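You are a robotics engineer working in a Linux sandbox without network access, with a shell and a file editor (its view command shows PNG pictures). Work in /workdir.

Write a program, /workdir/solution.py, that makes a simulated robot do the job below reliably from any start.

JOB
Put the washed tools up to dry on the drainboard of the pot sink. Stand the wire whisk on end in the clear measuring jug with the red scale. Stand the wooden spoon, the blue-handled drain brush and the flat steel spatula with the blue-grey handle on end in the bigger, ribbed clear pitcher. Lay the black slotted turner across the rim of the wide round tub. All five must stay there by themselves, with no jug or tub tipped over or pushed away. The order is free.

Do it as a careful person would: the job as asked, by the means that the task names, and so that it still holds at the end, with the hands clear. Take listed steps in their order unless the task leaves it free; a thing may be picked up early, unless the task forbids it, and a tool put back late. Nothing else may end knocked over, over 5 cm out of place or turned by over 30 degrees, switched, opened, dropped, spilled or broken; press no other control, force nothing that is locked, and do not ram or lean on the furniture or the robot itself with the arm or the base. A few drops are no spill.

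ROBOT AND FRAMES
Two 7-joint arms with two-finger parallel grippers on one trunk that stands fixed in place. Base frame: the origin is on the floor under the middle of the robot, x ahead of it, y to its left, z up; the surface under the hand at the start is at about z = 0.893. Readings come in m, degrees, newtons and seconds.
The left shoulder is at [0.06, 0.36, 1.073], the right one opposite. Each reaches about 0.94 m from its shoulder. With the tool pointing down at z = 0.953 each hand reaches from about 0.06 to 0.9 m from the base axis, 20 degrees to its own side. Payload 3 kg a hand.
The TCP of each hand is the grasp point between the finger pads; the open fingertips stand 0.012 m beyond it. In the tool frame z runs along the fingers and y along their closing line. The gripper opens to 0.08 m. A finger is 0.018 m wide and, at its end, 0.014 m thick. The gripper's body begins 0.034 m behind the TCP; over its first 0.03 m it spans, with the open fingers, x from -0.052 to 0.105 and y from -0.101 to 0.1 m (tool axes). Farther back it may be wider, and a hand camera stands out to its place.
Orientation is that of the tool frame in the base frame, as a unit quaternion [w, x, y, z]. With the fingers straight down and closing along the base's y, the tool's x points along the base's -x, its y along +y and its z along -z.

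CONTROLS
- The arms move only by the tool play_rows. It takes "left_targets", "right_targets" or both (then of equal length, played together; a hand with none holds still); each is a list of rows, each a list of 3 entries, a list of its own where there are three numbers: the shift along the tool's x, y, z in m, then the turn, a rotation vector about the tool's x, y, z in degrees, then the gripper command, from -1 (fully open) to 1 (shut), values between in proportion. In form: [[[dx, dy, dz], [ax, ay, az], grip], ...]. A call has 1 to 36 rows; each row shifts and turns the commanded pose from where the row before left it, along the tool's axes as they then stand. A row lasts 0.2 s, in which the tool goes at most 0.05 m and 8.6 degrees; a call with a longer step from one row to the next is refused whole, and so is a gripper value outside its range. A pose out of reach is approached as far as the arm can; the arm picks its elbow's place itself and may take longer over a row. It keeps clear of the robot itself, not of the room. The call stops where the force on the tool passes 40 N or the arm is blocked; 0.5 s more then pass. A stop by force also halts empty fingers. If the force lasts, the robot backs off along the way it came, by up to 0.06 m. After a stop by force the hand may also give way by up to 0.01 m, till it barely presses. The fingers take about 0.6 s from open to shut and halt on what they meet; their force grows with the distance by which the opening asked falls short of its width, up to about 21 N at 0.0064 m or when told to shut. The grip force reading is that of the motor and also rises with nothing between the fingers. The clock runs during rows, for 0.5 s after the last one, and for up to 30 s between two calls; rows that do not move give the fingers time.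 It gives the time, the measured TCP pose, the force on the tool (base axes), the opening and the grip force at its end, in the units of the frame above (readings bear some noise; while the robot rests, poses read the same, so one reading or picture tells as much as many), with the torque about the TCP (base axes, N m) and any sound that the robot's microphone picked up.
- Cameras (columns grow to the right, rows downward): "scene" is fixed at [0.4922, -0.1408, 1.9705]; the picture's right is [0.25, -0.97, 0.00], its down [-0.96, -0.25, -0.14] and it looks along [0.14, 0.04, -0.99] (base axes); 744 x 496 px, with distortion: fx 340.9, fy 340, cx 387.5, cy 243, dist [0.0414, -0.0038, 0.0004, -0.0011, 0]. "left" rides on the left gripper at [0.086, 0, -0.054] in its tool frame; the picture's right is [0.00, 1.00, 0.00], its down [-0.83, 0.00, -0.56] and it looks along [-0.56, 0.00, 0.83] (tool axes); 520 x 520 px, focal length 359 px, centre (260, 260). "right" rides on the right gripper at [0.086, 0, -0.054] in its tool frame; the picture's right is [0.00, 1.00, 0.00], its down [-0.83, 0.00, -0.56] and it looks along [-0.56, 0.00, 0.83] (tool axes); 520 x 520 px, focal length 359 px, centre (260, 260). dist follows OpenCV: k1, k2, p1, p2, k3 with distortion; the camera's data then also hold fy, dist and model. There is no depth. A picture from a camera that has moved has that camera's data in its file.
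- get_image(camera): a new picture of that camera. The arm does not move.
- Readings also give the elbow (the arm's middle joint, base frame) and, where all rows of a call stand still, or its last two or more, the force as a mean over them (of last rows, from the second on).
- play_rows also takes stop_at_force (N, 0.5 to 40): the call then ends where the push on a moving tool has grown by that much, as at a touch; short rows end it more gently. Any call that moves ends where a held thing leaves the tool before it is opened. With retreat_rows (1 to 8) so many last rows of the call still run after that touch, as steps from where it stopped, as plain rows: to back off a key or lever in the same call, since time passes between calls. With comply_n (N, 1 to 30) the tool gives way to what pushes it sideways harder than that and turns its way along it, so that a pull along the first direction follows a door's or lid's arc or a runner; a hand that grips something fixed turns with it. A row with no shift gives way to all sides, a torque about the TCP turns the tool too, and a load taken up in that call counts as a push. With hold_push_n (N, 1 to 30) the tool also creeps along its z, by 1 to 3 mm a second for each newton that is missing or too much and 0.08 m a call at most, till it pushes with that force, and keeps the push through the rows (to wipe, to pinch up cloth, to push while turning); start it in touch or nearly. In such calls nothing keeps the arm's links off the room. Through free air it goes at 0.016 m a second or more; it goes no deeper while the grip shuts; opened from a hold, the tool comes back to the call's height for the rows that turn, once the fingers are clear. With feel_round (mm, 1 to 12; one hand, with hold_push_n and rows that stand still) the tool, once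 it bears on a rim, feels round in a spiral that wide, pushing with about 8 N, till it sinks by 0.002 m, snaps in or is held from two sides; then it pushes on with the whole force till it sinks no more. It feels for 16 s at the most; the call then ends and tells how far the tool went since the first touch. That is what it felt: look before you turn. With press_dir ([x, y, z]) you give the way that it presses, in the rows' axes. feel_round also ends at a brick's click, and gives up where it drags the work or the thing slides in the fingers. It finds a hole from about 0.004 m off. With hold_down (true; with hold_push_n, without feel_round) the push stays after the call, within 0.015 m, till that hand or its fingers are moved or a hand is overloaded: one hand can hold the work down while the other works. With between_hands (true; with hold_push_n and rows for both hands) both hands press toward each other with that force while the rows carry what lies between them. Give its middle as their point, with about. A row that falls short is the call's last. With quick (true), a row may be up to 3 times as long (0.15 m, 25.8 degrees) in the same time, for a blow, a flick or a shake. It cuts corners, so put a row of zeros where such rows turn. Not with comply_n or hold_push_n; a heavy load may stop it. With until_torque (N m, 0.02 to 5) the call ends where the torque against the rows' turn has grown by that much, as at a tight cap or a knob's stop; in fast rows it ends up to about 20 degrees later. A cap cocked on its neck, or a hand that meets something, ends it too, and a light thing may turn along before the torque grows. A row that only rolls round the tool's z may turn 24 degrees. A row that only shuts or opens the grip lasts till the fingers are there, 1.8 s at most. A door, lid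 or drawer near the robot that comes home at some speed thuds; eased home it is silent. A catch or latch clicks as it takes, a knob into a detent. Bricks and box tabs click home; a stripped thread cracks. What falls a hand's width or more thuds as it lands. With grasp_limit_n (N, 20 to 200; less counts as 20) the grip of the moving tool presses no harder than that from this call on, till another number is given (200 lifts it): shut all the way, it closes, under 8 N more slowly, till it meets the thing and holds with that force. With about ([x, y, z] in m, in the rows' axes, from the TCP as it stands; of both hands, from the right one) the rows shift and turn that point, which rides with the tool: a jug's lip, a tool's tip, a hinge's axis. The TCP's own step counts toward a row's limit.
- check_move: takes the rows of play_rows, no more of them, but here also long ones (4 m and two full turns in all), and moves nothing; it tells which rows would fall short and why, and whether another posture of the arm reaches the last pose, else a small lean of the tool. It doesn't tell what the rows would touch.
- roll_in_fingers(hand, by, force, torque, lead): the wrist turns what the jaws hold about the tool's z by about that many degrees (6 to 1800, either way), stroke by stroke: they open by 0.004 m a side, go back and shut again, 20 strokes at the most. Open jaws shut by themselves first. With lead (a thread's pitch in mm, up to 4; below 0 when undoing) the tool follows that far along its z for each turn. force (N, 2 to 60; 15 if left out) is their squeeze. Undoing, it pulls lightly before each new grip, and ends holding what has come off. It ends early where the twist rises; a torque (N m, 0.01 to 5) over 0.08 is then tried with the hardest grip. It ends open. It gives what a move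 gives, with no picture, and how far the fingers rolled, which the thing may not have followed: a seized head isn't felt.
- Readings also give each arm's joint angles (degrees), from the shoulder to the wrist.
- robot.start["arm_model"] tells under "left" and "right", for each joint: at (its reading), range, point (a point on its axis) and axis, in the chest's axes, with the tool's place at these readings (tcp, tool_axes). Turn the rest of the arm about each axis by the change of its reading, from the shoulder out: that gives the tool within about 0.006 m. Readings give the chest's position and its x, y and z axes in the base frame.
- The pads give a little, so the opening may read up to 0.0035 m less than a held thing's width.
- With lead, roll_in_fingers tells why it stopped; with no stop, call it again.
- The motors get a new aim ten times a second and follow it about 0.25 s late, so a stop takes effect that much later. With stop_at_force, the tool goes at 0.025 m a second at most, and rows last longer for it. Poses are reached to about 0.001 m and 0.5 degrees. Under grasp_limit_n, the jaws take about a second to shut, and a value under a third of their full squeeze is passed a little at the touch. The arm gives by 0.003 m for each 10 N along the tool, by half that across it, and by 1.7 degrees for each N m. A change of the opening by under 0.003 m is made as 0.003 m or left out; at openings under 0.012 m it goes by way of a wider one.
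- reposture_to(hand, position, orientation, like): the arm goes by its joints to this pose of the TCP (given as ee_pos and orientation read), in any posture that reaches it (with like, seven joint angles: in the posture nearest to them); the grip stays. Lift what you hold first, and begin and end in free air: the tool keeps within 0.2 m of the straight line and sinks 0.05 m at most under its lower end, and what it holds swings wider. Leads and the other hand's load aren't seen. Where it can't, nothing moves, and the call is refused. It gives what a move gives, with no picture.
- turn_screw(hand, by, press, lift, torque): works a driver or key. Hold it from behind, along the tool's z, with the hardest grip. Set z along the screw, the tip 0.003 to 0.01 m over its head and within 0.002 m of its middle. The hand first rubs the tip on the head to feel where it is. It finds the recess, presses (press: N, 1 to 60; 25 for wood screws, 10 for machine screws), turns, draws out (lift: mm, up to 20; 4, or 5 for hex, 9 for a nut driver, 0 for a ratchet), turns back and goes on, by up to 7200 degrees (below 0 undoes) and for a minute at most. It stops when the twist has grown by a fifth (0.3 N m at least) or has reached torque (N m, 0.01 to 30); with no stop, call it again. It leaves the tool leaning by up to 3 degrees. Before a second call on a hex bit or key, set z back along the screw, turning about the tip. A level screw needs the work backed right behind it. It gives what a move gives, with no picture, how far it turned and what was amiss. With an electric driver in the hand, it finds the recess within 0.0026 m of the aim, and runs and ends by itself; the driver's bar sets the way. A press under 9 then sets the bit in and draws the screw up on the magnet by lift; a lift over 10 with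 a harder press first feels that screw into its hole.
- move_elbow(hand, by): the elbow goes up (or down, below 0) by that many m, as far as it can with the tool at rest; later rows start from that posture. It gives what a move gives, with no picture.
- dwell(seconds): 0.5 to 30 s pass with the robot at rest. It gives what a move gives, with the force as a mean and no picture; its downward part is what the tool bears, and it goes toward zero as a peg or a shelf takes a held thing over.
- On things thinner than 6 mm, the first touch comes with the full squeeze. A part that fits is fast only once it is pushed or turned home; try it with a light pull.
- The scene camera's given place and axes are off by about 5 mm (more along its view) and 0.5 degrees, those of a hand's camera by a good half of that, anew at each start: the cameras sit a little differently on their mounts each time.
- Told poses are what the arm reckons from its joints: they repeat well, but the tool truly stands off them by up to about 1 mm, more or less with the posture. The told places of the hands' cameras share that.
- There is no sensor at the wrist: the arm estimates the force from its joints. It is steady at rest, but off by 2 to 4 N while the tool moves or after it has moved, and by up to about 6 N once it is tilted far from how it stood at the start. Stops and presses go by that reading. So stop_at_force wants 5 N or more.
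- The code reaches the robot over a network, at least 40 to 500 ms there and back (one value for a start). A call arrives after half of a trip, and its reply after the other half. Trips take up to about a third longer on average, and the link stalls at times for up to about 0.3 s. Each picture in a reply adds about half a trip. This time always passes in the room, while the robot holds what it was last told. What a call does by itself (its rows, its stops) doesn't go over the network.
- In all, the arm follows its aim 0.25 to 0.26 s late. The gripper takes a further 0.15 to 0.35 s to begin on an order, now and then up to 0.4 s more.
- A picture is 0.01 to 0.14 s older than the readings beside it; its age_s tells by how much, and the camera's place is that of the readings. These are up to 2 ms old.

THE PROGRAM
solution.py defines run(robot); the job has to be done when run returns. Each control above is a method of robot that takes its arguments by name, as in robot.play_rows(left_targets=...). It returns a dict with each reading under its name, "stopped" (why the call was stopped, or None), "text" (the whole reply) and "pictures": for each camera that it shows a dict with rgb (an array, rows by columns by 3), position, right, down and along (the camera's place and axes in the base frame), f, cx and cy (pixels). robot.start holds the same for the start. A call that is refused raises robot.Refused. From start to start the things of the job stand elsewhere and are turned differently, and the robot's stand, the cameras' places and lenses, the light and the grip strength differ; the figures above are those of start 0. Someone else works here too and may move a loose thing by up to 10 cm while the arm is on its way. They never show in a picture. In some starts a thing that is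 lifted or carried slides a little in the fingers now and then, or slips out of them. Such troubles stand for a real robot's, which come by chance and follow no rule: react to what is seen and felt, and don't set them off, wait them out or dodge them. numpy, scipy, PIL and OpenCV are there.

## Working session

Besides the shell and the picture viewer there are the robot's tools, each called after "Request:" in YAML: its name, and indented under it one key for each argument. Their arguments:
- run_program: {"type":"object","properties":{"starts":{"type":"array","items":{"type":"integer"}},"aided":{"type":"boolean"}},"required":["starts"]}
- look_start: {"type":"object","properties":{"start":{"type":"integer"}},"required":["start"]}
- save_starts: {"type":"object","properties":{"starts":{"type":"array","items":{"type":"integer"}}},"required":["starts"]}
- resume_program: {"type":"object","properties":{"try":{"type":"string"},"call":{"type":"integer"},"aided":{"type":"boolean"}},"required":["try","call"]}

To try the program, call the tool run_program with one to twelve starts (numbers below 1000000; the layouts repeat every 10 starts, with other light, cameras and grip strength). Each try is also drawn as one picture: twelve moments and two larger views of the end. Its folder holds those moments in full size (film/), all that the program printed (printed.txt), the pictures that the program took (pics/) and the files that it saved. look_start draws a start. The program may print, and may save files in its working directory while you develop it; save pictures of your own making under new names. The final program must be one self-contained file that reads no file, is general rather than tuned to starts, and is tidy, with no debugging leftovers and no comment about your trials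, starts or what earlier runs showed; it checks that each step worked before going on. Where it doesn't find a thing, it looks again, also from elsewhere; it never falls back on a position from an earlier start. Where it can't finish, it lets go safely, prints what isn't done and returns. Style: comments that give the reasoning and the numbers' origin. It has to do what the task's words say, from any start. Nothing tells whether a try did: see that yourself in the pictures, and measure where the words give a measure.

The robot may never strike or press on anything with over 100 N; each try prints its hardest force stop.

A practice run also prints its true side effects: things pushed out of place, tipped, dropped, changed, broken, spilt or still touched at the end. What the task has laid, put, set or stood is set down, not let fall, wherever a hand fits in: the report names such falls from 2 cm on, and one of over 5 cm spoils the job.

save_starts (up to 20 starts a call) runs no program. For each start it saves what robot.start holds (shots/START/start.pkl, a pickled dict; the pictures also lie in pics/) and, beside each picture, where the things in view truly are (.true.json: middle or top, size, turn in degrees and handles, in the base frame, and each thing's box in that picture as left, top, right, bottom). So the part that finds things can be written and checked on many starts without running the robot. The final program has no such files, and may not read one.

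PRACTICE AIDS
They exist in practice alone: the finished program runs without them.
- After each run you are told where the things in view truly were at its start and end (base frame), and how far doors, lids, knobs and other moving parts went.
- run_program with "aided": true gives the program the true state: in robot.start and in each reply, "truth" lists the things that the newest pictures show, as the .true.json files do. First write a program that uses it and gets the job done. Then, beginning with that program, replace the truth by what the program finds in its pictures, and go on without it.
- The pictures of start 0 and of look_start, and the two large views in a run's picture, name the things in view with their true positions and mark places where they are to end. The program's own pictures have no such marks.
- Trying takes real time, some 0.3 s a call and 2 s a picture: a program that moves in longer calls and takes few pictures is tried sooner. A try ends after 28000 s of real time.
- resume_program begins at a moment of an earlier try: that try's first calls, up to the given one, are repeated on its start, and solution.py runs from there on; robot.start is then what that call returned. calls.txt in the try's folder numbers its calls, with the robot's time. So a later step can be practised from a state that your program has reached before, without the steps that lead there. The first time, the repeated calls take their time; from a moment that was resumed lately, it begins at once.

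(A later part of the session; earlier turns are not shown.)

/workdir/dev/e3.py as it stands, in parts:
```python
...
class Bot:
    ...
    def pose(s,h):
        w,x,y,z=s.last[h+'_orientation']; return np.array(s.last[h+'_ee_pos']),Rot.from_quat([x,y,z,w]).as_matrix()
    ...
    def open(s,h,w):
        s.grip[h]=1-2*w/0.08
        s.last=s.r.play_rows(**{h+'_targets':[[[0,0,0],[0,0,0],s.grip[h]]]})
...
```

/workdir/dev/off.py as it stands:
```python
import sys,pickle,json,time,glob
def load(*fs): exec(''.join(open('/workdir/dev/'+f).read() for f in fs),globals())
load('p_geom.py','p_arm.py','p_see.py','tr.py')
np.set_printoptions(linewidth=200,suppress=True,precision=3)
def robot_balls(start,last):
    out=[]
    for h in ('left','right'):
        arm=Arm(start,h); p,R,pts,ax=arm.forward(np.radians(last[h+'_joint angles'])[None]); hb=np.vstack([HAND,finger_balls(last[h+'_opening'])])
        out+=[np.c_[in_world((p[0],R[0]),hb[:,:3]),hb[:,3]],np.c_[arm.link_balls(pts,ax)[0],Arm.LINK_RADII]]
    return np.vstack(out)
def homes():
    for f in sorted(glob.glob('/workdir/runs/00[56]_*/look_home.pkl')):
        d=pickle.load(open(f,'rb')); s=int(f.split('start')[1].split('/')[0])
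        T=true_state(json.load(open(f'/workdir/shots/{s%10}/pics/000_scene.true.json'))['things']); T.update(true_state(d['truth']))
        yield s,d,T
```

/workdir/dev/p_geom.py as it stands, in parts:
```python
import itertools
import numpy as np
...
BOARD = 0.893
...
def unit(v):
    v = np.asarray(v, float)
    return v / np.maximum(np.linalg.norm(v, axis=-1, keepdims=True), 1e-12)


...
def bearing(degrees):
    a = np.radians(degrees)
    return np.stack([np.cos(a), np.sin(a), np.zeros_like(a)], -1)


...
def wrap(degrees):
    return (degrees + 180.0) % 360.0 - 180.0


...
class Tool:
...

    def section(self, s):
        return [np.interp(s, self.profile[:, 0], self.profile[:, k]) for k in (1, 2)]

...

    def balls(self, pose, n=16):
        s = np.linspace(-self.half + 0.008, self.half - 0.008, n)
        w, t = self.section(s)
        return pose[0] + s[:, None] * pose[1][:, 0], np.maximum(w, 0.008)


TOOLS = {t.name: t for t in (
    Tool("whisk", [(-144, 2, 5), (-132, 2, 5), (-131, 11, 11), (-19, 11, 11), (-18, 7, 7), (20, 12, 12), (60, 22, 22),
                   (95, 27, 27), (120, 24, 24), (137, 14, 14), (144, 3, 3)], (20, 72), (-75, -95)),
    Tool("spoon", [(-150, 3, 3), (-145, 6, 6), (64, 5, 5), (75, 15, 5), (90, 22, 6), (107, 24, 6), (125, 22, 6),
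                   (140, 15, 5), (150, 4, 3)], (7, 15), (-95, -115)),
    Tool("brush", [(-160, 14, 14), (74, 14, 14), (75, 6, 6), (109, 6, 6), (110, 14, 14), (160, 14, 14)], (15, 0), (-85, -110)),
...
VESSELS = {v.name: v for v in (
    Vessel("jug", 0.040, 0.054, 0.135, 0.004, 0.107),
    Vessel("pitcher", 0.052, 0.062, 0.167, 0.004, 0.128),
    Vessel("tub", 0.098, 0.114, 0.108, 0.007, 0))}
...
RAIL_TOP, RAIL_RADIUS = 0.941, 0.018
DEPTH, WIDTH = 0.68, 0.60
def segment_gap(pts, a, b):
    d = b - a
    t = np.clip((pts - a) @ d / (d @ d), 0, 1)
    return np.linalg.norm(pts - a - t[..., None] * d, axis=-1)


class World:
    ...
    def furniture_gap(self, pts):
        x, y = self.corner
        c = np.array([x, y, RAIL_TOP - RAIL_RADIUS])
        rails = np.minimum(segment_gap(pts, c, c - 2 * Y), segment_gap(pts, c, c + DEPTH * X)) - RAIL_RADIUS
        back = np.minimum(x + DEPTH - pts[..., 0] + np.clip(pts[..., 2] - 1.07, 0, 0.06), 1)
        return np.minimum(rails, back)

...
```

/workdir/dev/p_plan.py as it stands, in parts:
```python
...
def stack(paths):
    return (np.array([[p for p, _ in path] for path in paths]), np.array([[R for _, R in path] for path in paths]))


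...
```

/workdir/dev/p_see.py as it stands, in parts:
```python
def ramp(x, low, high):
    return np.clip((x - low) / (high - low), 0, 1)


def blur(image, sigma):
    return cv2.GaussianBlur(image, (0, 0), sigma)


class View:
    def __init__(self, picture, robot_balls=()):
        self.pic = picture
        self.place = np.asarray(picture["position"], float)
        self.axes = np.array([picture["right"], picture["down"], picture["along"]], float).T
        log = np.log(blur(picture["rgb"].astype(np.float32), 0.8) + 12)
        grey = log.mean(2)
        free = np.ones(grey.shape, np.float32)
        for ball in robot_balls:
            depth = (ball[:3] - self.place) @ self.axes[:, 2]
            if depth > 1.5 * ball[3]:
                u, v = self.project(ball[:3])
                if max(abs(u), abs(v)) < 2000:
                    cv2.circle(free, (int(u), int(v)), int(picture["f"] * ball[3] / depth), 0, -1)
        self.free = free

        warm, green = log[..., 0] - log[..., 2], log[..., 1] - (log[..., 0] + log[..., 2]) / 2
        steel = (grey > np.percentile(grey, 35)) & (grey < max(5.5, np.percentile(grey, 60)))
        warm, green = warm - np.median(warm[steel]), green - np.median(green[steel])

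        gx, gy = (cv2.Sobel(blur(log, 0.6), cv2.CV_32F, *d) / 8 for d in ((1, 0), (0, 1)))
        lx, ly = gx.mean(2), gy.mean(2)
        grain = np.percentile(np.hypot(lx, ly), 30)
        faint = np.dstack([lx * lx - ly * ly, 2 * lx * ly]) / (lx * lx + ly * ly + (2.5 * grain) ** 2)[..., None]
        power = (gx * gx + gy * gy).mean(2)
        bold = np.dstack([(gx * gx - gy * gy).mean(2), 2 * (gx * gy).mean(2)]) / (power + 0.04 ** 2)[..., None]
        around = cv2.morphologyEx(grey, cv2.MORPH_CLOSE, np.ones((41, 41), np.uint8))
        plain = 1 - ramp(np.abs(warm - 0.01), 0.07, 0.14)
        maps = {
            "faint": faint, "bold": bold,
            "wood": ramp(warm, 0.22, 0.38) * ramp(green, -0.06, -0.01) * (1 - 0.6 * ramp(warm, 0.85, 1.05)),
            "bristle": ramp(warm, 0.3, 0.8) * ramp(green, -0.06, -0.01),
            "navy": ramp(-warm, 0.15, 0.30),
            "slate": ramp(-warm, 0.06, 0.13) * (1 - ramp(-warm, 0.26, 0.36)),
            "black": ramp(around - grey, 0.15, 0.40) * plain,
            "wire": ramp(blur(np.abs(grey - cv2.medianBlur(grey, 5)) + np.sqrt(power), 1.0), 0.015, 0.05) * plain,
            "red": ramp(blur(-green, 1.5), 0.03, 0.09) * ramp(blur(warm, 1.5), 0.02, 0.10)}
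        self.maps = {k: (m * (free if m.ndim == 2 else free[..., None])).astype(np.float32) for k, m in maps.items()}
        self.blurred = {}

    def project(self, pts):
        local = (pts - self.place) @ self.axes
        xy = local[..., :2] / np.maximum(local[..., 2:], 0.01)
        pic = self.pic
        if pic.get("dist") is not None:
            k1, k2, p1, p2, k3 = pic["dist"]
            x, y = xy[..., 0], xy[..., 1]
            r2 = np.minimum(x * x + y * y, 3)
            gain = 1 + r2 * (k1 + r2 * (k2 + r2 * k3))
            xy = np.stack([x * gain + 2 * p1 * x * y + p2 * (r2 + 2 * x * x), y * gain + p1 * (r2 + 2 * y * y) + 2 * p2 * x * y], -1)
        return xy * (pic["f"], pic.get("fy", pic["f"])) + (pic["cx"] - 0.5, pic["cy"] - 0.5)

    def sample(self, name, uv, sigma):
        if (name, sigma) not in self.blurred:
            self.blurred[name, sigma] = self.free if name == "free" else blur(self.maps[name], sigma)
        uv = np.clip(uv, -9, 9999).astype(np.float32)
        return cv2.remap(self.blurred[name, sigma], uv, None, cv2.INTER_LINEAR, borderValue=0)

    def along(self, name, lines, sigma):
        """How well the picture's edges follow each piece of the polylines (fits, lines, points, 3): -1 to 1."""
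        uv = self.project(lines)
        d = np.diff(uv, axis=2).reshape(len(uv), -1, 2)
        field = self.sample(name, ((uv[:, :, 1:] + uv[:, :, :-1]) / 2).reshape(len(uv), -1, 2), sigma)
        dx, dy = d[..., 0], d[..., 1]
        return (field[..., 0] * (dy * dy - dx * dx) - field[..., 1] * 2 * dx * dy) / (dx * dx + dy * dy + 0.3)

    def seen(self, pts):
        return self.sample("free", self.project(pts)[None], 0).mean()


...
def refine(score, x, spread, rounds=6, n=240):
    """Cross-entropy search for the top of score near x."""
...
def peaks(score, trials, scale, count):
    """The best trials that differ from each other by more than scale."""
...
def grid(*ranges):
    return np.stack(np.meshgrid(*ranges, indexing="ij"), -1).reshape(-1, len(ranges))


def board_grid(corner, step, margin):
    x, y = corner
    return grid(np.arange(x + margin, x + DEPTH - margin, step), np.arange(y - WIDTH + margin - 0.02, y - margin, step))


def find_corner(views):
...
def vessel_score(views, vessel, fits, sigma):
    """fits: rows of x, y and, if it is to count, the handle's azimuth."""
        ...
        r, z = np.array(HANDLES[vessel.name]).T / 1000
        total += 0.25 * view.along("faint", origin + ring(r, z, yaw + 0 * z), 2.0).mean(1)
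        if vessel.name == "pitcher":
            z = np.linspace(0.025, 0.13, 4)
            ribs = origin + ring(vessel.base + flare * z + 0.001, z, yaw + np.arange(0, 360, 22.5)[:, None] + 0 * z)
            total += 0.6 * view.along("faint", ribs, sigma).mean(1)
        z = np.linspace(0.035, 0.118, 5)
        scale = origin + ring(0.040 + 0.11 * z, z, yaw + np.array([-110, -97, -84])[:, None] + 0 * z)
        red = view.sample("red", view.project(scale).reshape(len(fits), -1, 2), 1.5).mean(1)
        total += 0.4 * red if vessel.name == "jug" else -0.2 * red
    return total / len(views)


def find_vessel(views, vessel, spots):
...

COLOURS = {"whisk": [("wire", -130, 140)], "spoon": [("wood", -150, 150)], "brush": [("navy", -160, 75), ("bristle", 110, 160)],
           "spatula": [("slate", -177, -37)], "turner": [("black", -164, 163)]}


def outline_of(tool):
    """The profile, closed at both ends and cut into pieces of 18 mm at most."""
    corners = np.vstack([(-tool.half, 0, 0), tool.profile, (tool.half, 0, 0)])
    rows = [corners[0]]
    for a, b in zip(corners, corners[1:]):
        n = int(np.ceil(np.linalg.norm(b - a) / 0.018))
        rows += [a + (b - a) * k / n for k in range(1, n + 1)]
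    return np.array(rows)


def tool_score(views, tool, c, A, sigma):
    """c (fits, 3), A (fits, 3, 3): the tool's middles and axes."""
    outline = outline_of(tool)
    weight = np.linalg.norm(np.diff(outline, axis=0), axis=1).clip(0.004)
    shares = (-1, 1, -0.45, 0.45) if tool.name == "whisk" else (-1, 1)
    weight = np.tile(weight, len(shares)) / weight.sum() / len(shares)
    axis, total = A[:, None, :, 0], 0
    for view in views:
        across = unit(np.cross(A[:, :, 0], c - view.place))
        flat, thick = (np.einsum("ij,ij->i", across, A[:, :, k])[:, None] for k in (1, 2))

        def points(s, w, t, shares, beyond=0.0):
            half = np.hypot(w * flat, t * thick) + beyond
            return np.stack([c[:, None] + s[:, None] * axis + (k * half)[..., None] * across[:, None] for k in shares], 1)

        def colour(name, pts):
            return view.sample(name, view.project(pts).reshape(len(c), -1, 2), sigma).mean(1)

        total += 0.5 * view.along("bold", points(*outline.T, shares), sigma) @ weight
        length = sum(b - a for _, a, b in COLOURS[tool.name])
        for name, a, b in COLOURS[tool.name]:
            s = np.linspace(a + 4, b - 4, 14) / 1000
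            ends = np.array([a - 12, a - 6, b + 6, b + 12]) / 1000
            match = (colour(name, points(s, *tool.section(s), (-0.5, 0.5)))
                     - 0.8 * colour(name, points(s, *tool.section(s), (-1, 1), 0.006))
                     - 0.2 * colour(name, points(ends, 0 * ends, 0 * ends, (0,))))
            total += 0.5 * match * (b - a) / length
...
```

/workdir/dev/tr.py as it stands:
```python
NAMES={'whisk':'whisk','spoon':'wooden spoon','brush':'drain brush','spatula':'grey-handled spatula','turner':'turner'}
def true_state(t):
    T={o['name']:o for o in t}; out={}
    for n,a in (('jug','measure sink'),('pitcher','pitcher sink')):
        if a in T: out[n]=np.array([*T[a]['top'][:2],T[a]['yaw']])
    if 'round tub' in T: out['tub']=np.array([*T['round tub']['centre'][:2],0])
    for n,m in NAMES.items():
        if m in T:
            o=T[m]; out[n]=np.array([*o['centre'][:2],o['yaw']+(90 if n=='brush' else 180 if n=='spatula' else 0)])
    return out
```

View /tmp/m.png

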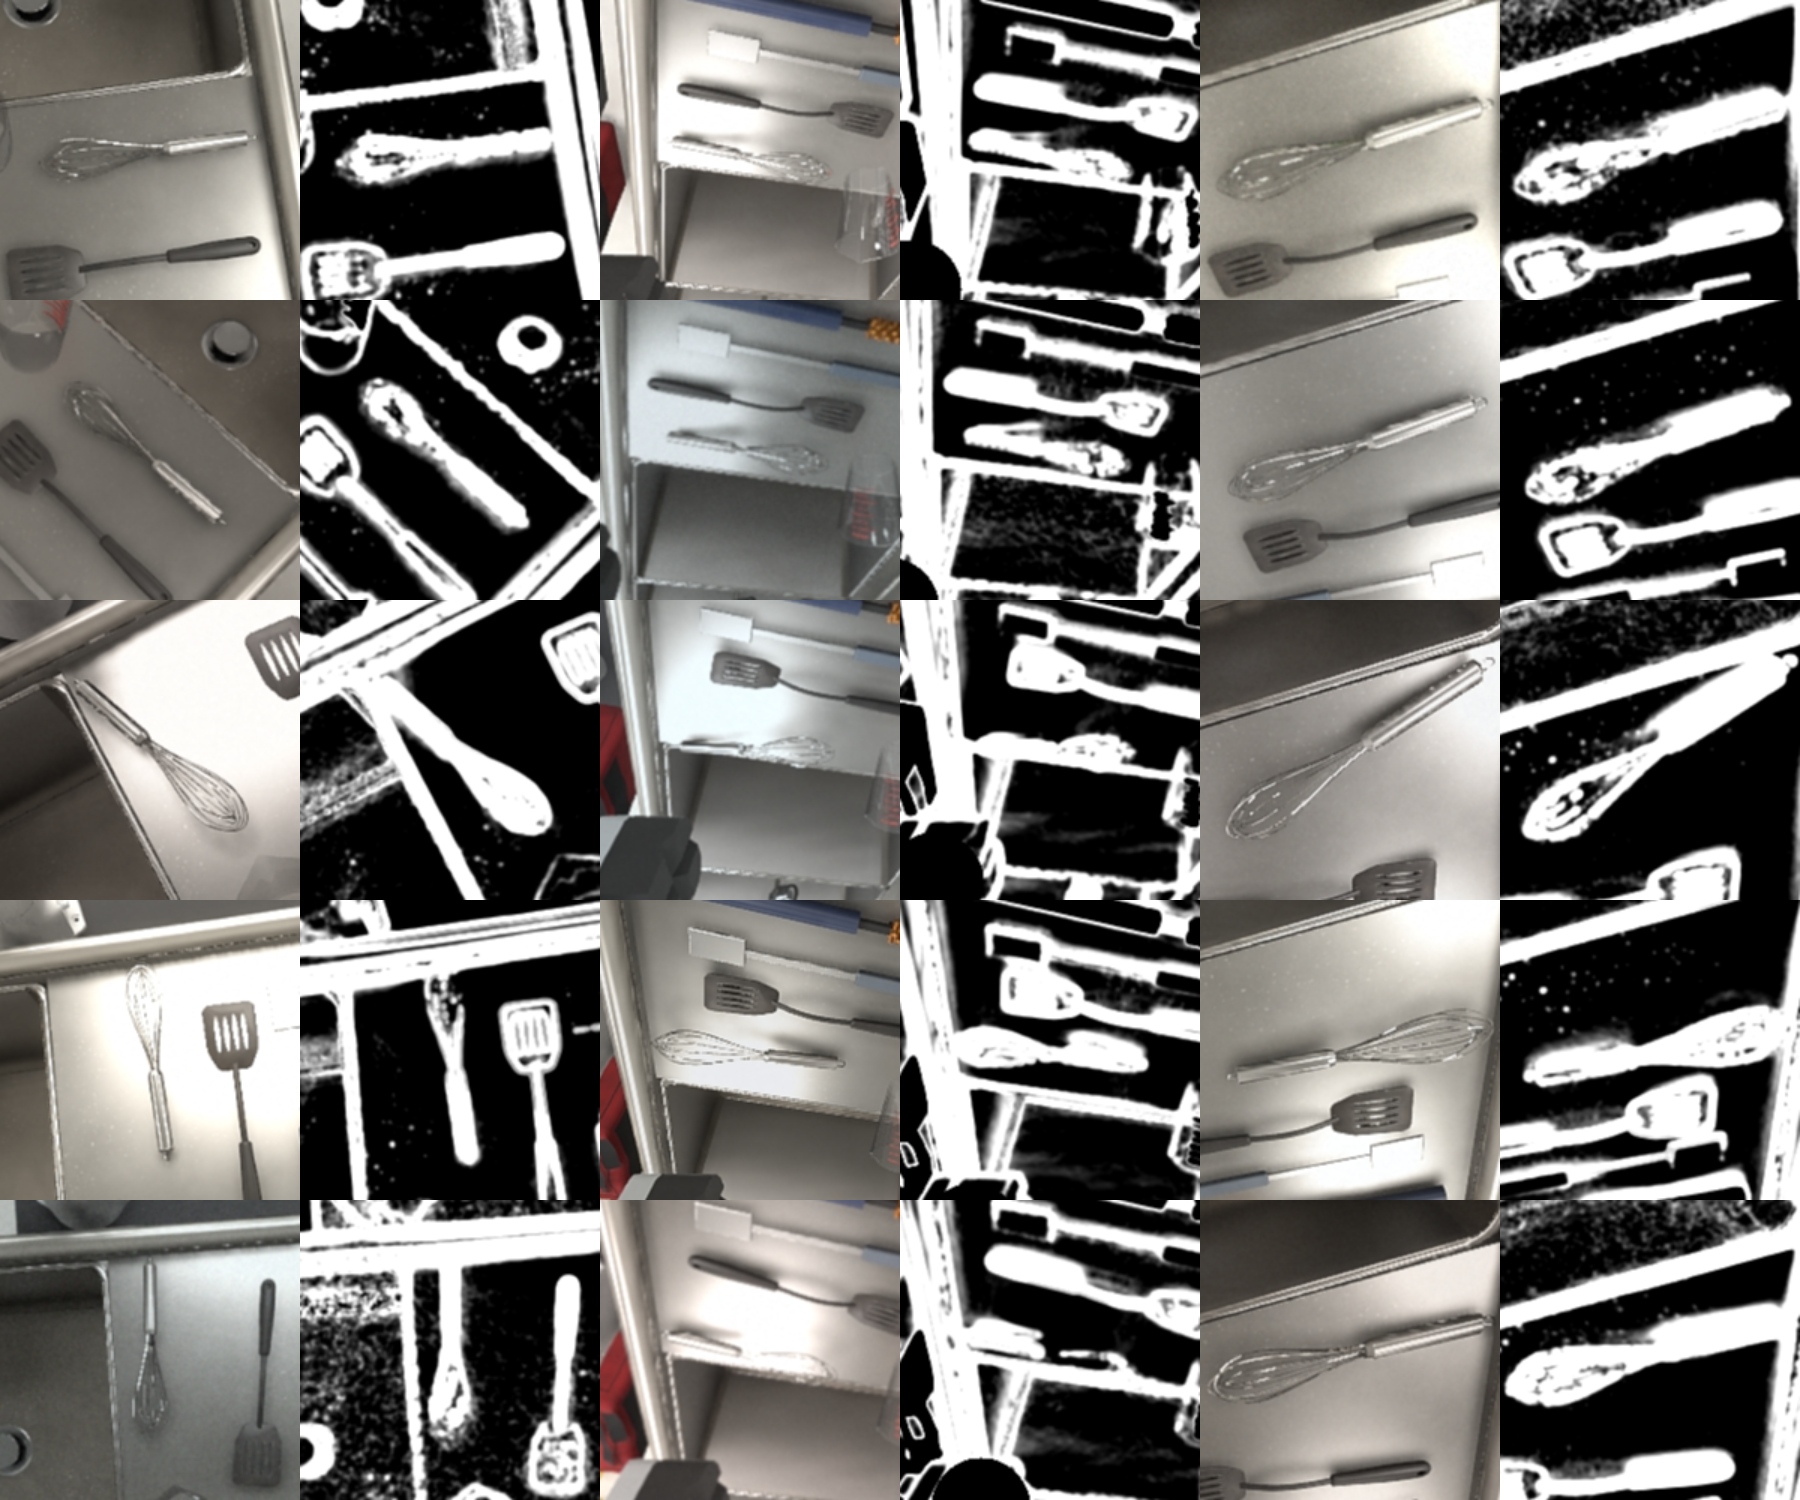

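```bash
cd /workdir; python3 - <<'E'
s=open('dev/p_see.py').read()
a=s.index('class View:'); b=s.index('RNG = ')
s=s[:a]+'''class View:
    def __init__(self, picture):
        self.pic = picture
        self.place = np.asarray(picture["position"], float)
        self.axes = np.array([picture["right"], picture["down"], picture["along"]], float).T
        log = np.log(blur(picture["rgb"].astype(np.float32), 0.8) + 12)
        grey = log.mean(2)

        warm, green = log[..., 0] - log[..., 2], log[..., 1] - (log[..., 0] + log[..., 2]) / 2
        steel = (grey > np.percentile(grey, 35)) & (grey < max(5.5, np.percentile(grey, 60)))
        warm, green = warm - np.median(warm[steel]), green - np.median(green[steel])

        gx, gy = (cv2.Sobel(blur(log, 0.6), cv2.CV_32F, *d) / 8 for d in ((1, 0), (0, 1)))
        lx, ly = gx.mean(2), gy.mean(2)
        grain = np.percentile(np.hypot(lx, ly), 30)
        faint = np.dstack([lx * lx - ly * ly, 2 * lx * ly]) / (lx * lx + ly * ly + (2.5 * grain) ** 2)[..., None]
        power = (gx * gx + gy * gy).mean(2)
        bold = np.dstack([(gx * gx - gy * gy).mean(2), 2 * (gx * gy).mean(2)]) / (power + 0.04 ** 2)[..., None]
        around = cv2.morphologyEx(grey, cv2.MORPH_CLOSE, np.ones((41, 41), np.uint8))
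        ridges = blur(np.abs(grey - blur(grey, 1.3)), 1.0)
        plain = 1 - ramp(np.abs(warm - 0.02), 0.09, 0.18)
        self.maps = {
            "free": np.ones_like(grey), "faint": faint, "bold": bold,
            "wood": ramp(warm, 0.22, 0.38) * ramp(green, -0.06, -0.01) * (1 - 0.6 * ramp(warm, 0.85, 1.05)),
            "bristle": ramp(warm, 0.3, 0.8) * ramp(green, -0.06, -0.01),
            "navy": ramp(-warm, 0.15, 0.30),
            "slate": ramp(-warm, 0.06, 0.13) * (1 - ramp(-warm, 0.26, 0.36)),
            "black": ramp(around - grey, 0.15, 0.40) * plain,
            "wire": ramp(ridges - 2 * np.percentile(ridges, 30), 0.002, 0.016) * plain,
            "red": ramp(blur(-green, 1.5), 0.03, 0.09) * ramp(blur(warm, 1.5), 0.02, 0.10)}
        self.free = np.ones_like(grey)
        self.blurred = {}

    def hiding(self, balls):
        """This view with whatever lies behind the balls (rows of x, y, z, radius) blanked out."""
        view = copy.copy(self)
        view.free, view.blurred = self.free.copy(), {}
        depths = (balls[:, :3] - self.place) @ self.axes[:, 2]
        for (u, v), depth, radius in zip(self.project(balls[:, :3]), depths, balls[:, 3]):
            if depth > 1.5 * radius and max(abs(u), abs(v)) < 2000:
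                cv2.circle(view.free, (int(u), int(v)), int(self.pic["f"] * radius / depth) + 2, 0, -1)
        return view

    def project(self, pts):
        local = ((pts - self.place).reshape(-1, 3) @ self.axes).astype(np.float32)
        depth = np.maximum(local[:, 2], 0.01)
        x, y, pic = local[:, 0] / depth, local[:, 1] / depth, self.pic
        if pic.get("dist") is not None:
            k1, k2, p1, p2, k3 = map(float, pic["dist"])
            r2 = np.minimum(x * x + y * y, 3)
            gain = 1 + r2 * (k1 + r2 * (k2 + r2 * k3))
            x, y = x * gain + 2 * p1 * x * y + p2 * (r2 + 2 * x * x), y * gain + p1 * (r2 + 2 * y * y) + 2 * p2 * x * y
        uv = np.stack([x * pic["f"] + (pic["cx"] - 0.5), y * pic.get("fy", pic["f"]) + (pic["cy"] - 0.5)], -1)
        return uv.reshape(*pts.shape[:-1], 2)

    def sample(self, name, uv, sigma):
        """The map, blurred by sigma pixels, at uv (fits, ..., 2); one row for each fit."""
        if (name, sigma) not in self.blurred:
            self.blurred[name, sigma] = blur((self.maps[name].T * self.free.T).T.astype(np.float32), sigma)
        uv = np.clip(uv, -9, 9999).astype(np.float32).reshape(len(uv), -1, 2)
        return cv2.remap(self.blurred[name, sigma], uv, None, cv2.INTER_LINEAR, borderValue=0)

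    def share(self, name, pts, sigma):
        return self.sample(name, self.project(pts), sigma).mean(1)

    def along(self, name, lines, sigma):
        """How well the picture's edges follow each piece of the polylines (fits, lines, points, 3): -1 to 1."""
        uv = self.project(lines)
        d = np.diff(uv, axis=2).reshape(len(uv), -1, 2)
        field = self.sample(name, (uv[:, :, 1:] + uv[:, :, :-1]) / 2, sigma)
        dx, dy = d[..., 0], d[..., 1]
        return (field[..., 0] * (dy * dy - dx * dx) - field[..., 1] * 2 * dx * dy) / (dx * dx + dy * dy + 0.3)


'''+s[b:]
s=s.replace('red = view.sample("red", view.project(scale).reshape(len(fits), -1, 2), 1.5).mean(1)','red = view.share("red", scale, 1.5)')
a=s.index('COLOURS = ')
s=s[:a]+'''COLOURS = {"whisk": [("wire", -130, 140)], "spoon": [("wood", -150, 150)], "brush": [("navy", -160, 75), ("bristle", 110, 160)],
           "spatula": [("slate", -177, -37)], "turner": [("black", -164, 163)]}
INNER_EDGES = {"whisk": (-125, 130, (-0.55, 0, 0.55)), "turner": (102, 145, (-0.5, -0.17, 0.17, 0.5))}


def tool_score(views, tool, c, A, sigma):
    """c (fits, 3), A (fits, 3, 3): the tool's middles and axes."""
    lengths = np.tile(np.linalg.norm(np.diff(tool.outline, axis=0), axis=1).clip(0.004), 2)
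    coloured = sum(b - a for _, a, b in COLOURS[tool.name])
    total = 0
    for view in views:
        across = unit(np.cross(A[:, :, 0], c - view.place))
        flat, thick = ((across * A[:, :, k]).sum(1, keepdims=True) for k in (1, 2))
        pixel = np.linalg.norm(c - view.place, axis=1, keepdims=True) / view.pic["f"]

        def points(s, w, t, shares, beyond=0.0):
            half = np.hypot(w * flat, t * thick) + beyond
            spine = c[:, None] + s[:, None] * A[:, None, :, 0]
            return np.stack([spine + (k * half)[..., None] * across[:, None] for k in shares], 1)

        total += 0.5 * view.along("bold", points(*tool.outline.T, (-1, 1)), sigma) @ lengths / lengths.sum()
        if tool.name in INNER_EDGES:
            a, b, shares = INNER_EDGES[tool.name]
            s = np.linspace(a, b, (b - a) // 20 + 2) / 1000
            total += 0.15 * view.along("bold", points(s, *tool.section(s), shares), sigma).mean(1)
        for name, a, b in COLOURS[tool.name]:
            s = np.linspace(a + 4, b - 4, 14) / 1000
            ends = np.array([a - 16, a - 8, b + 8, b + 16]) / 1000
            inside = view.share(name, points(s, *tool.section(s), (-0.5, 0.5)), sigma)
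            beside = view.share(name, points(s, *tool.section(s), (-1, 1), 0.002 + 3 * pixel), sigma)
            beyond = view.share(name, points(ends, 0 * ends, 0 * ends, (0,)), sigma)
            total += 0.5 * (inside - 0.8 * beside - 0.2 * beyond) * (b - a) / coloured
    return total / len(views)


def best_fit(score, trials, scale, spread, count):
    found = []
    for start in peaks(lambda f: score(f, 2.5), trials, scale, count):
        x, _ = refine(lambda f: score(f, 2.0), start, spread, 3, 120)
        found.append(refine(lambda f: score(f, 1.0), x, np.multiply(spread, 0.4), 3, 120))
    return sorted(found, key=lambda f: -f[1])


def lying_poses(tool, fits):
    """fits: rows of x, y, yaw and how far the handle's end and the head's end are off the board."""
    rise = np.abs(fits[:, 3:])
    slope = tool.rest[1] + (rise[:, 1] - rise[:, 0]) / (2 * tool.half)
    A = Rot.from_euler("ZY", np.column_stack([np.radians(fits[:, 2]), -np.arcsin(np.clip(slope, -0.9, 0.9))])).as_matrix()
    return np.column_stack([fits[:, :2], BOARD + tool.rest[0] + rise.mean(1)]), A


def find_lying(views, world, tool, spots, rises=((0, 0),), count=3):
    name, a, b = COLOURS[tool.name][0]
    middle = {"whisk": -0.075, "turner": -0.105}.get(tool.name, (a + b) / 2000)
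    trials = []
    for rise in rises:
        (c,), (A,) = lying_poses(tool, np.array([[0, 0, 0, *rise]], float))
        reach, _, height = c + middle * A[:, 0]
        marks = np.column_stack([spots, np.full(len(spots), height)])[:, None]
        strength = sum(v.share(name, marks, 1.5) for v in views) - (world.furniture_gap(marks[:, 0]) < 0.005)
        strong = spots[np.argsort(-strength)[:(300 if name in ("wire", "black") else 100) // int(np.sqrt(len(rises)))]]
        trials += [np.column_stack([strong - reach * bearing(yaw)[:2], np.tile([yaw, *rise], (len(strong), 1))])
                   for yaw in np.arange(0, 360, 7.5)]

    def score(fits, sigma):
        c, A = lying_poses(tool, fits)
        spine = c[:, None] + np.linspace(-0.9, 0.9, 12)[:, None] * tool.half * A[:, None, :, 0]
        return tool_score(views, tool, c, A, sigma) - 0.3 * (world.furniture_gap(spine).min(1) < -0.003)

    play = 0.01 if len(rises) > 1 else 1e-5
    return best_fit(score, np.concatenate(trials), (0.03, 0.03, 20, 0.05, 0.05), (0.008, 0.008, 3, play, play), count)
'''
open('dev/p_see.py','w').write(s)
s=open('dev/p_geom.py').read()
s=s.replace('import itertools','import copy\nimport itertools')
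s=s.replace('''
    def section(self, s):''','''        corners = np.vstack([(-self.half, 0, 0), self.profile, (self.half, 0, 0)])
        self.outline = np.vstack([corners[0]] + [np.linspace(a, b, 1 + int(np.ceil(np.linalg.norm(b - a) / 0.018)))[1:]
                                                 for a, b in zip(corners, corners[1:])])

    def section(self, s):''')
s=s.replace('''    def balls(self, pose, n=16):
        s = np.linspace(-self.half + 0.008, self.half - 0.008, n)
        w, t = self.section(s)
        return pose[0] + s[:, None] * pose[1][:, 0], np.maximum(w, 0.008)
''','''    def balls(self, pose):
        s = np.linspace(-self.half, self.half, 61)[1:-1]
        return np.column_stack([pose[0] + s[:, None] * pose[1][:, 0], np.minimum(self.section(s)[0], self.half - abs(s) + 0.01)])
''')
s=s.replace('''        rails = np.minimum(segment_gap(pts, c, c - 2 * Y), segment_gap(pts, c, c + DEPTH * X)) - RAIL_RADIUS''','''        raised = np.maximum(pts, (-9, -9, c[2]))
        rails = np.minimum(segment_gap(raised, c, c - 2 * Y), segment_gap(raised, c, c + DEPTH * X)) - RAIL_RADIUS''')
open('dev/p_geom.py','w').write(s)
E
cat > /tmp/t.py <<'E'
exec(open('/workdir/dev/off.py').read())
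for s,d,T in homes():
    t=time.time(); B=robot_balls(d['start'],d['last']); V=[View(d['pics'][c]).hiding(B) for c in ('scene','left','right')]
    w=World(); c,sc=find_corner(V); w.corner=c; o=f"{s} corner {((c-T['spatula'][:2]-(-0.264,0.263))*1000).round()} {sc:.2f}"
    for n,v in VESSELS.items():
        f=find_vessel(V,v,board_grid(c,0.006,v.base)); e=f[0][0]-T[n]; alt=[x[1] for x in f if np.hypot(*(x[0]-f[0][0])[:2])>0.03]
        o+=f" | {n} {e[0]*1000:.0f},{e[1]*1000:.0f},{wrap(e[2]):.0f} {f[0][1]:.2f}/{max(alt+[0]):.2f}"
    o+=f' {time.time()-t:.0f}s\n    '; t=time.time()
    for n in ('spoon','brush','spatula','turner','whisk'):
        tool=TOOLS[n]
        f=find_lying(V,w,tool,board_grid(c,0.006,0.015)); e=f[0][0][:3]-T[n]; alt=[x[1] for x in f if np.hypot(*(x[0]-f[0][0])[:2])>0.03 or abs(wrap(x[0][2]-f[0][0][2]))>20]
        o+=f" | {n} {e[0]*1000:.0f},{e[1]*1000:.0f},{wrap(e[2]):.0f} {f[0][1]:.2f}/{max(alt+[0]):.2f}"
        cc,A=lying_poses(tool,f[0][0][None]); V=[v.hiding(tool.balls((cc[0],A[0]))) for v in V]
    print(o,f'{time.time()-t:.0f}s',flush=True)
E
python3 /tmp/t.py
```

```text
20 corner [10. -6.] 0.54 | jug 3,-6,2 0.74/0.28 | pitcher 4,-5,-0 0.54/0.37 | tub -1,-5,2 0.46/0.24 1s
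     | spoon 3,0,-0 0.71/0.52 | brush 2,-2,-0 0.69/0.00 | spatula 4,-0,-1 0.64/0.54 | turner 3,-1,-0 0.66/0.46 | whisk -3,-2,2 0.54/0.36 1s
21 corner [ 0. -3.] 0.59 | jug -1,-1,-1 0.76/0.29 | pitcher -1,0,0 0.59/0.22 | tub -4,-1,7 0.51/0.19 1s
     | spoon 1,1,-0 0.79/0.50 | brush -2,-0,0 0.73/0.00 | spatula -0,0,-0 0.65/0.54 | turner -1,1,-0 0.70/0.47 | whisk 4,0,1 0.60/0.00 1s
22 corner [2. 0.] 0.55 | jug -1,1,1 0.65/0.24 | pitcher 0,4,3 0.49/0.30 | tub -3,5,-7 0.43/0.21 1s
     | spoon -3,6,-1 0.62/0.00 | brush 1,8,-0 0.61/0.00 | spatula 2,7,-1 0.52/0.44 | turner -2,10,0 0.52/0.44 | whisk -4,3,1 0.48/0.38 1s
23 corner [4. 2.] 0.60 | jug 4,3,-2 0.77/0.27 | pitcher 3,4,3 0.68/0.23 | tub 3,4,0 0.53/0.23 1s
     | spoon 5,6,-0 0.80/0.00 | brush 3,6,-0 0.75/0.00 | spatula 5,5,0 0.69/0.57 | turner 6,6,0 0.74/0.49 | whisk 3,5,1 0.60/0.00 1s
24 corner [12. -7.] 0.52 | jug -8,-8,5 0.67/0.33 | pitcher -7,-4,2 0.39/0.27 | tub -6,-5,0 0.48/0.22 1s
     | spoon -2,-3,0 0.61/0.43 | brush -8,-6,-0 0.59/0.00 | spatula -4,-5,-0 0.54/0.47 | turner 1,-6,0 0.68/0.44 | whisk -7,-8,1 0.47/0.45 1s
25 corner [14. -7.] 0.55 | jug 5,1,2 0.71/0.28 | pitcher 4,4,3 0.44/0.31 | tub 5,4,4 0.37/0.22 1s
     | spoon 4,1,-1 0.66/0.00 | brush -1,1,-0 0.60/0.42 | spatula 3,-2,1 0.59/0.52 | turner 4,-0,0 0.67/0.44 | whisk 15,1,1 0.58/0.00 1s
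26 corner [ 1. -5.] 0.57 | jug -1,-1,1 0.66/0.27 | pitcher 8,1,-13 0.45/0.22 | tub -1,-1,-2 0.42/0.19 1s
     | spoon 1,0,0 0.69/0.00 | brush 1,1,0 0.70/0.00 | spatula 3,1,0 0.62/0.50 | turner -1,0,0 0.61/0.43 | whisk 4,3,1 0.57/0.00 1s
27 corner [17.  1.] 0.56 | jug 6,5,-2 0.73/0.26 | pitcher 7,6,1 0.51/0.22 | tub 1,4,-0 0.37/0.19 1s
     | spoon 7,10,-0 0.66/0.45 | brush 2,8,-0 0.63/0.00 | spatula 7,10,-1 0.58/0.52 | turner 9,8,0 0.65/0.41 | whisk 2,5,0 0.57/0.00 1s
28 corner [ 2. -8.] 0.56 | jug 0,-3,1 0.61/0.25 | pitcher 8,1,-6 0.43/0.30 | tub 2,-4,1 0.42/0.21 1s
     | spoon 1,-1,-0 0.62/0.43 | brush 0,-2,-1 0.65/0.00 | spatula 3,-0,-1 0.56/0.46 | turner 3,-1,-0 0.63/0.41 | whisk 5,1,1 0.50/0.00 1s
29 corner [ 3. -1.] 0.56 | jug 1,0,-2 0.70/0.29 | pitcher -1,2,2 0.51/0.30 | tub -2,5,4 0.36/0.25 1s
     | spoon 18,4,-1 0.51/0.38 | brush 0,6,0 0.51/0.36 | spatula 5,3,0 0.49/0.45 | turner 3,7,-0 0.54/0.42 | whisk -155,205,-92 0.44/0.42 1s
```

```bash
cd /workdir; python3 - <<'E'
s=open('dev/p_see.py').read()
s=s.replace('''    def __init__(self, picture):
        self.pic = picture
''','''    def __init__(self, camera, picture):
        self.camera, self.pic = camera, picture
''')
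s=s.replace('''        self.place = np.asarray(picture["position"], float)
        self.axes = np.array([picture["right"], picture["down"], picture["along"]], float).T
''','''        self.mount(np.zeros(6))
''')
s=s.replace('''    def hiding(self, balls):''','''    def mount(self, error):
        """Put the camera where it is told to be, plus a shift and a turn (radians) in its own axes."""
        told = np.array([self.pic[k] for k in ("right", "down", "along")], float).T
        self.place = self.pic["position"] + told @ error[:3]
        self.axes = told @ Rot.from_rotvec(error[3:]).as_matrix()
        return self

    def hiding(self, balls):''')
s+='''

MOUNT_PLAY = {"scene": (0.005, 0.005, 0.010, 0.009, 0.009, 0.009), "left": (0.003, 0.003, 0.004, 0.005, 0.005, 0.005)}
MOUNT_PLAY["right"] = MOUNT_PLAY["left"]


def mount_errors(views, world, errors):
    """Least squares for how each camera sits off its told place, from where the things appear in each view."""
    shifts = grid(*[np.arange(-0.02, 0.0201, 0.001)] * 2)
    cameras, names = list(MOUNT_PLAY), [*world.vessels, *world.tools]
    play = np.concatenate([*MOUNT_PLAY.values(), np.full(2 * len(names), 0.02)])
    blocks = []
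    for view, (k, name) in itertools.product(views, enumerate(names)):
        view.mount(errors[view.camera])
        if name in VESSELS:
            x, y, _ = world.vessels[name]
            middle = np.array([x, y, BOARD + VESSELS[name].height / 2])
            values = vessel_score([view], VESSELS[name], world.vessels[name] + np.pad(shifts, ((0, 0), (0, 1))), 1.0)
        else:
            middle, A = world.tools[name]
            values = tool_score([view], TOOLS[name], middle + np.pad(shifts, ((0, 0), (0, 1))), np.tile(A, (len(shifts), 1, 1)), 1.0)
        if values.max() < 0.35:
            continue
        weights = np.exp((values - values.max()) / 0.03)
        seen = np.average(shifts, 0, weights)
        white = np.linalg.cholesky(np.linalg.inv(np.cov(shifts.T, aweights=weights, bias=True) + 0.001 ** 2 * np.eye(2))).T
        ray = middle - view.place
        onto_board = np.column_stack([np.eye(2), -ray[:2] / ray[2]])
        by_camera = -onto_board @ np.hstack([view.axes, np.cross(view.axes.T, ray).T])
        row = np.zeros((2, len(play) + 1))
        at = 6 * cameras.index(view.camera)
        row[:, at:at + 6], row[:, 18 + 2 * k:20 + 2 * k] = by_camera, np.eye(2)
        row[:, -1] = seen + by_camera @ errors[view.camera]
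        blocks.append(white @ row)
    blocks, trust = np.reshape(blocks, (-1, 2, len(play) + 1)), 1
    for _ in range(5):
        rows = np.vstack([*(blocks * trust), np.pad(np.diag(1 / play), ((0, 0), (0, 1)))])
        x = np.linalg.lstsq(rows[:, :-1], rows[:, -1], rcond=None)[0]
        trust = 1 / np.sqrt(1 + np.square(blocks @ np.append(x, -1)).sum(1) / 4)[:, None, None]
    return dict(zip(cameras, x[:18].reshape(3, 6)))
'''
open('dev/p_see.py','w').write(s)
E
cat > /tmp/t.py <<'E'
exec(open('/workdir/dev/off.py').read())
def allfit(V,T):
    w=World(); c,sc=find_corner(V); w.corner=c; o=f"corner {((c-T['spatula'][:2]-(-0.264,0.263))*1000).round()} {sc:.2f}"; E=[]
    for n,v in VESSELS.items():
        f=find_vessel(V,v,board_grid(c,0.006,v.base)); e=f[0][0]-T[n]; alt=[x[1] for x in f if np.hypot(*(x[0]-f[0][0])[:2])>0.03]
        o+=f"|{n[:3]} {e[0]*1000:.0f},{e[1]*1000:.0f} {f[0][1]:.2f}/{max(alt+[0]):.2f}"; w.vessels[n]=f[0][0]; E.append(e[:2])
    for n in ('spoon','brush','spatula','turner','whisk'):
        tool=TOOLS[n]
        f=find_lying(V,w,tool,board_grid(c,0.006,0.015)); e=f[0][0][:3]-T[n]; alt=[x[1] for x in f if np.hypot(*(x[0]-f[0][0])[:2])>0.03 or abs(wrap(x[0][2]-f[0][0][2]))>20]
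        o+=f"|{n[:3]} {e[0]*1000:.0f},{e[1]*1000:.0f},{wrap(e[2]):.0f} {f[0][1]:.2f}/{max(alt+[0]):.2f}"; E.append(e[:2])
        cc,A=lying_poses(tool,f[0][0][None]); w.tools[n]=(cc[0],A[0]); V=[v.hiding(tool.balls((cc[0],A[0]))) for v in V]
    return w,o,np.array(E)
for s,d,T in homes():
    t=time.time(); B=robot_balls(d['start'],d['last']); V=[View(c,d['pics'][c]).hiding(B) for c in ('scene','left','right')]
    import PIL.Image as I
    rd=glob.glob(f'/workdir/runs/00[56]_start{s}')[0]; B0=robot_balls(d['start'],d['start'])
    V0=[View(c,dict(json.load(open(f'{rd}/pics/000_{c}.json')),rgb=np.array(I.open(f'{rd}/pics/000_{c}.png').convert('RGB')))).hiding(B0) for c in ('left','right')]
    err={c:np.zeros(6) for c in MOUNT_PLAY}
    for it in range(3):
        w,o,E=allfit([v.mount(err[v.camera]) for v in V],T)
        if it<2: err=mount_errors(V+V0,w,err)
    print(s,o,f'{time.time()-t:.0f}s',np.median(E,0)*1000,flush=True)
E
python3 /tmp/t.py
```

```text
20 corner [11. -3.] 0.57|jug 4,-4 0.81/0.26|pit 4,-2 0.58/0.39|tub -1,5 0.47/0.26|spo -0,-0,0 0.81/0.54|bru -1,-0,-0 0.78/0.00|spa 3,-1,0 0.69/0.57|tur 0,-2,-0 0.70/0.49|whi -3,-4,0 0.58/0.00 6s [ 0.07  -1.415]
21 corner [ 1. -3.] 0.58|jug 0,-1 0.79/0.30|pit 2,0 0.61/0.24|tub -3,-1 0.52/0.19|spo 1,1,-0 0.79/0.50|bru -3,-0,-0 0.74/0.00|spa -0,-0,0 0.67/0.54|tur -1,-1,-0 0.72/0.47|whi 3,-0,0 0.61/0.00 6s [ 0.012 -0.229]
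22 corner [ 9. -6.] 0.56|jug 2,-2 0.78/0.23|pit 4,-2 0.56/0.25|tub -2,-0 0.50/0.22|spo 2,0,-0 0.83/0.00|bru -1,-1,-0 0.79/0.00|spa 1,-2,-0 0.70/0.56|tur -1,-1,-1 0.71/0.48|whi -2,-3,1 0.60/0.42 6s [ 0.376 -1.13 ]
23 corner [ 1. -5.] 0.59|jug 1,-1 0.78/0.28|pit 1,1 0.68/0.24|tub -0,-1 0.53/0.24|spo 2,1,0 0.81/0.00|bru -0,1,-0 0.77/0.51|spa 2,1,0 0.68/0.57|tur 3,1,0 0.76/0.48|whi 0,-0,0 0.61/0.00 6s [0.804 0.658]
24 corner [-1. -4.] 0.54|jug -2,-3 0.74/0.35|pit -0,-5 0.47/0.25|tub -2,-3 0.53/0.21|spo 1,-1,-0 0.80/0.00|bru -1,-1,-0 0.73/0.52|spa 1,-2,0 0.65/0.56|tur 2,-2,0 0.76/0.46|whi 0,-3,1 0.58/0.40 6s [-0.107 -2.343]
25 corner [-2. -3.] 0.57|jug -0,-5 0.77/0.30|pit 1,1 0.54/0.32|tub -3,4 0.46/0.22|spo 1,0,-0 0.81/0.51|bru -2,-1,0 0.68/0.00|spa 1,-2,1 0.66/0.58|tur 2,-2,0 0.76/0.47|whi 12,-1,1 0.60/0.00 6s [ 0.908 -0.657]
26 corner [12. -2.] 0.61|jug 1,-2 0.79/0.26|pit 3,0 0.61/0.21|tub -2,0 0.51/0.20|spo -1,0,0 0.81/0.00|bru -3,0,0 0.75/0.00|spa -1,0,0 0.69/0.56|tur -1,-1,-0 0.68/0.47|whi 4,2,2 0.59/0.00 6s [-0.864  0.229]
27 corner [13. -3.] 0.59|jug 2,-0 0.77/0.29|pit 2,-0 0.64/0.20|tub -1,1 0.43/0.20|spo 2,1,-0 0.79/0.00|bru -1,0,-0 0.73/0.49|spa 2,-0,0 0.66/0.56|tur 2,-0,0 0.69/0.43|whi -3,-1,1 0.59/0.00 6s [ 1.549 -0.185]
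28 corner [15. -4.] 0.59|jug 2,-3 0.76/0.25|pit 4,-1 0.58/0.26|tub -2,-1 0.50/0.20|spo 2,-0,-0 0.80/0.00|bru -1,-1,-0 0.76/0.00|spa 1,-1,-0 0.68/0.56|tur 1,-1,-0 0.69/0.47|whi 2,-2,1 0.54/0.44 6s [ 1.389 -0.978]
29 corner [15. -4.] 0.58|jug 0,-2 0.80/0.35|pit 0,0 0.59/0.33|tub -2,0 0.40/0.27|spo 1,-0,-0 0.80/0.49|bru -2,-1,0 0.64/0.43|spa 1,-2,0 0.63/0.55|tur 1,-1,0 0.70/0.49|whi -2,-2,1 0.58/0.00 6s [ 0.434 -1.313]
```

```bash
cd /workdir; cat > /tmp/t2.py <<'E'
src=open('/tmp/t.py').read(); exec(src[:src.index('for s,d,T in homes')])
import PIL.Image as I
S=[]
for s,d,T in homes():
    B=robot_balls(d['start'],d['last']); V=[View(c,d['pics'][c]).hiding(B) for c in ('scene','left','right')]
    rd=glob.glob(f'/workdir/runs/00[56]_start{s}')[0]; B0=robot_balls(d['start'],d['start'])
    V0=[View(c,dict(json.load(open(f'{rd}/pics/000_{c}.json')),rgb=np.array(I.open(f'{rd}/pics/000_{c}.png').convert('RGB')))).hiding(B0) for c in ('left','right')]
    err={c:np.zeros(6) for c in MOUNT_PLAY}
    for it in range(2):
        w,o,E=allfit([v.mount(err[v.camera]) for v in V],T); err=mount_errors(V+V0,w,err)
    [v.mount(err[v.camera]) for v in V]
    S.append((s,V,T,err))
pickle.dump({s:err for s,V,T,err in S},open('/tmp/errs.pkl','wb'))
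t=np.linspace(0,1,16)[:,None]
def line(v,a,b,r):
    p=a+t*(b-a); return [p+k*r*unit(np.cross(b-a,p-v.place)) for k in (-1,1)]
def sc(kind,u,z,r):
    tot=0
    for s,V,T,err in S:
        x,y=T['spatula'][:2]+(-0.264,0.263)
        a,b={'x':((x+u,y-0.05,z),(x+u,y-0.55,z)),'y':((x+0.05,y+u,z),(x+0.6,y+u,z))}[kind]
        for v in V: tot+=v.along('bold',np.array(line(v,np.array(a),np.array(b),r))[None],0.7).mean()
    return tot/len(S)/3
for kind,u0,z0,r0 in (('x',0,0.923,0.018),('y',0,0.923,0.018)):
    print(kind,refine(lambda F:np.array([sc(kind,*f) for f in F]),(u0,z0,r0),(0.006,0.004,0.002),5,60))
for kind,u0,z0 in (('x',0.68,0.897),('x',0.68,1.07),('y',-0.605,0.893),('x',0.015,0.895)):
    print(kind,refine(lambda F:np.array([sc(kind,*f,0) for f in F]),(u0,z0),(0.008,0.005),5,60))
rows=[]
for s,V,T,err in S[:2]:
    row=[]
    for v in V:
        im=cv2.resize(v.pic['rgb'][...,::-1],None,fx=1.5,fy=1.5); x,y=T['spatula'][:2]+(-0.264,0.263)
        for a,b,r in (((x,y,.923),(x,y-.6,.923),.018),((x,y,.923),(x+.68,y,.923),.018),((x+.68,y,.895),(x+.68,y-.6,.895),0),((x,y-.605,.893),(x+.6,y-.605,.893),0),((x+.68,y,1.07),(x+.68,y-.6,1.07),0)):
            for l in line(v,np.array(a),np.array(b),r):
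                for u in v.project(l): cv2.circle(im,tuple(int(k) for k in (u+.5)*1.5),1,(0,0,255),-1)
        row.append(im[:740,:900])
    rows.append(np.hstack(row))
cv2.imwrite('/tmp/m.png',rows[1])
E
python3 /tmp/t2.py
```

```text
x (array([-0.001,  0.927,  0.015]), 0.7990426421165466)
y (array([-0.003,  0.928,  0.013]), 0.7406988143920898)
x (array([0.686, 0.896]), 0.6291073560714722)
x (array([0.693, 1.065]), 0.7769091725349426)
y (array([-0.615,  0.892]), 0.7480155825614929)
x (array([0.016, 0.878]), 0.7741134762763977)
```

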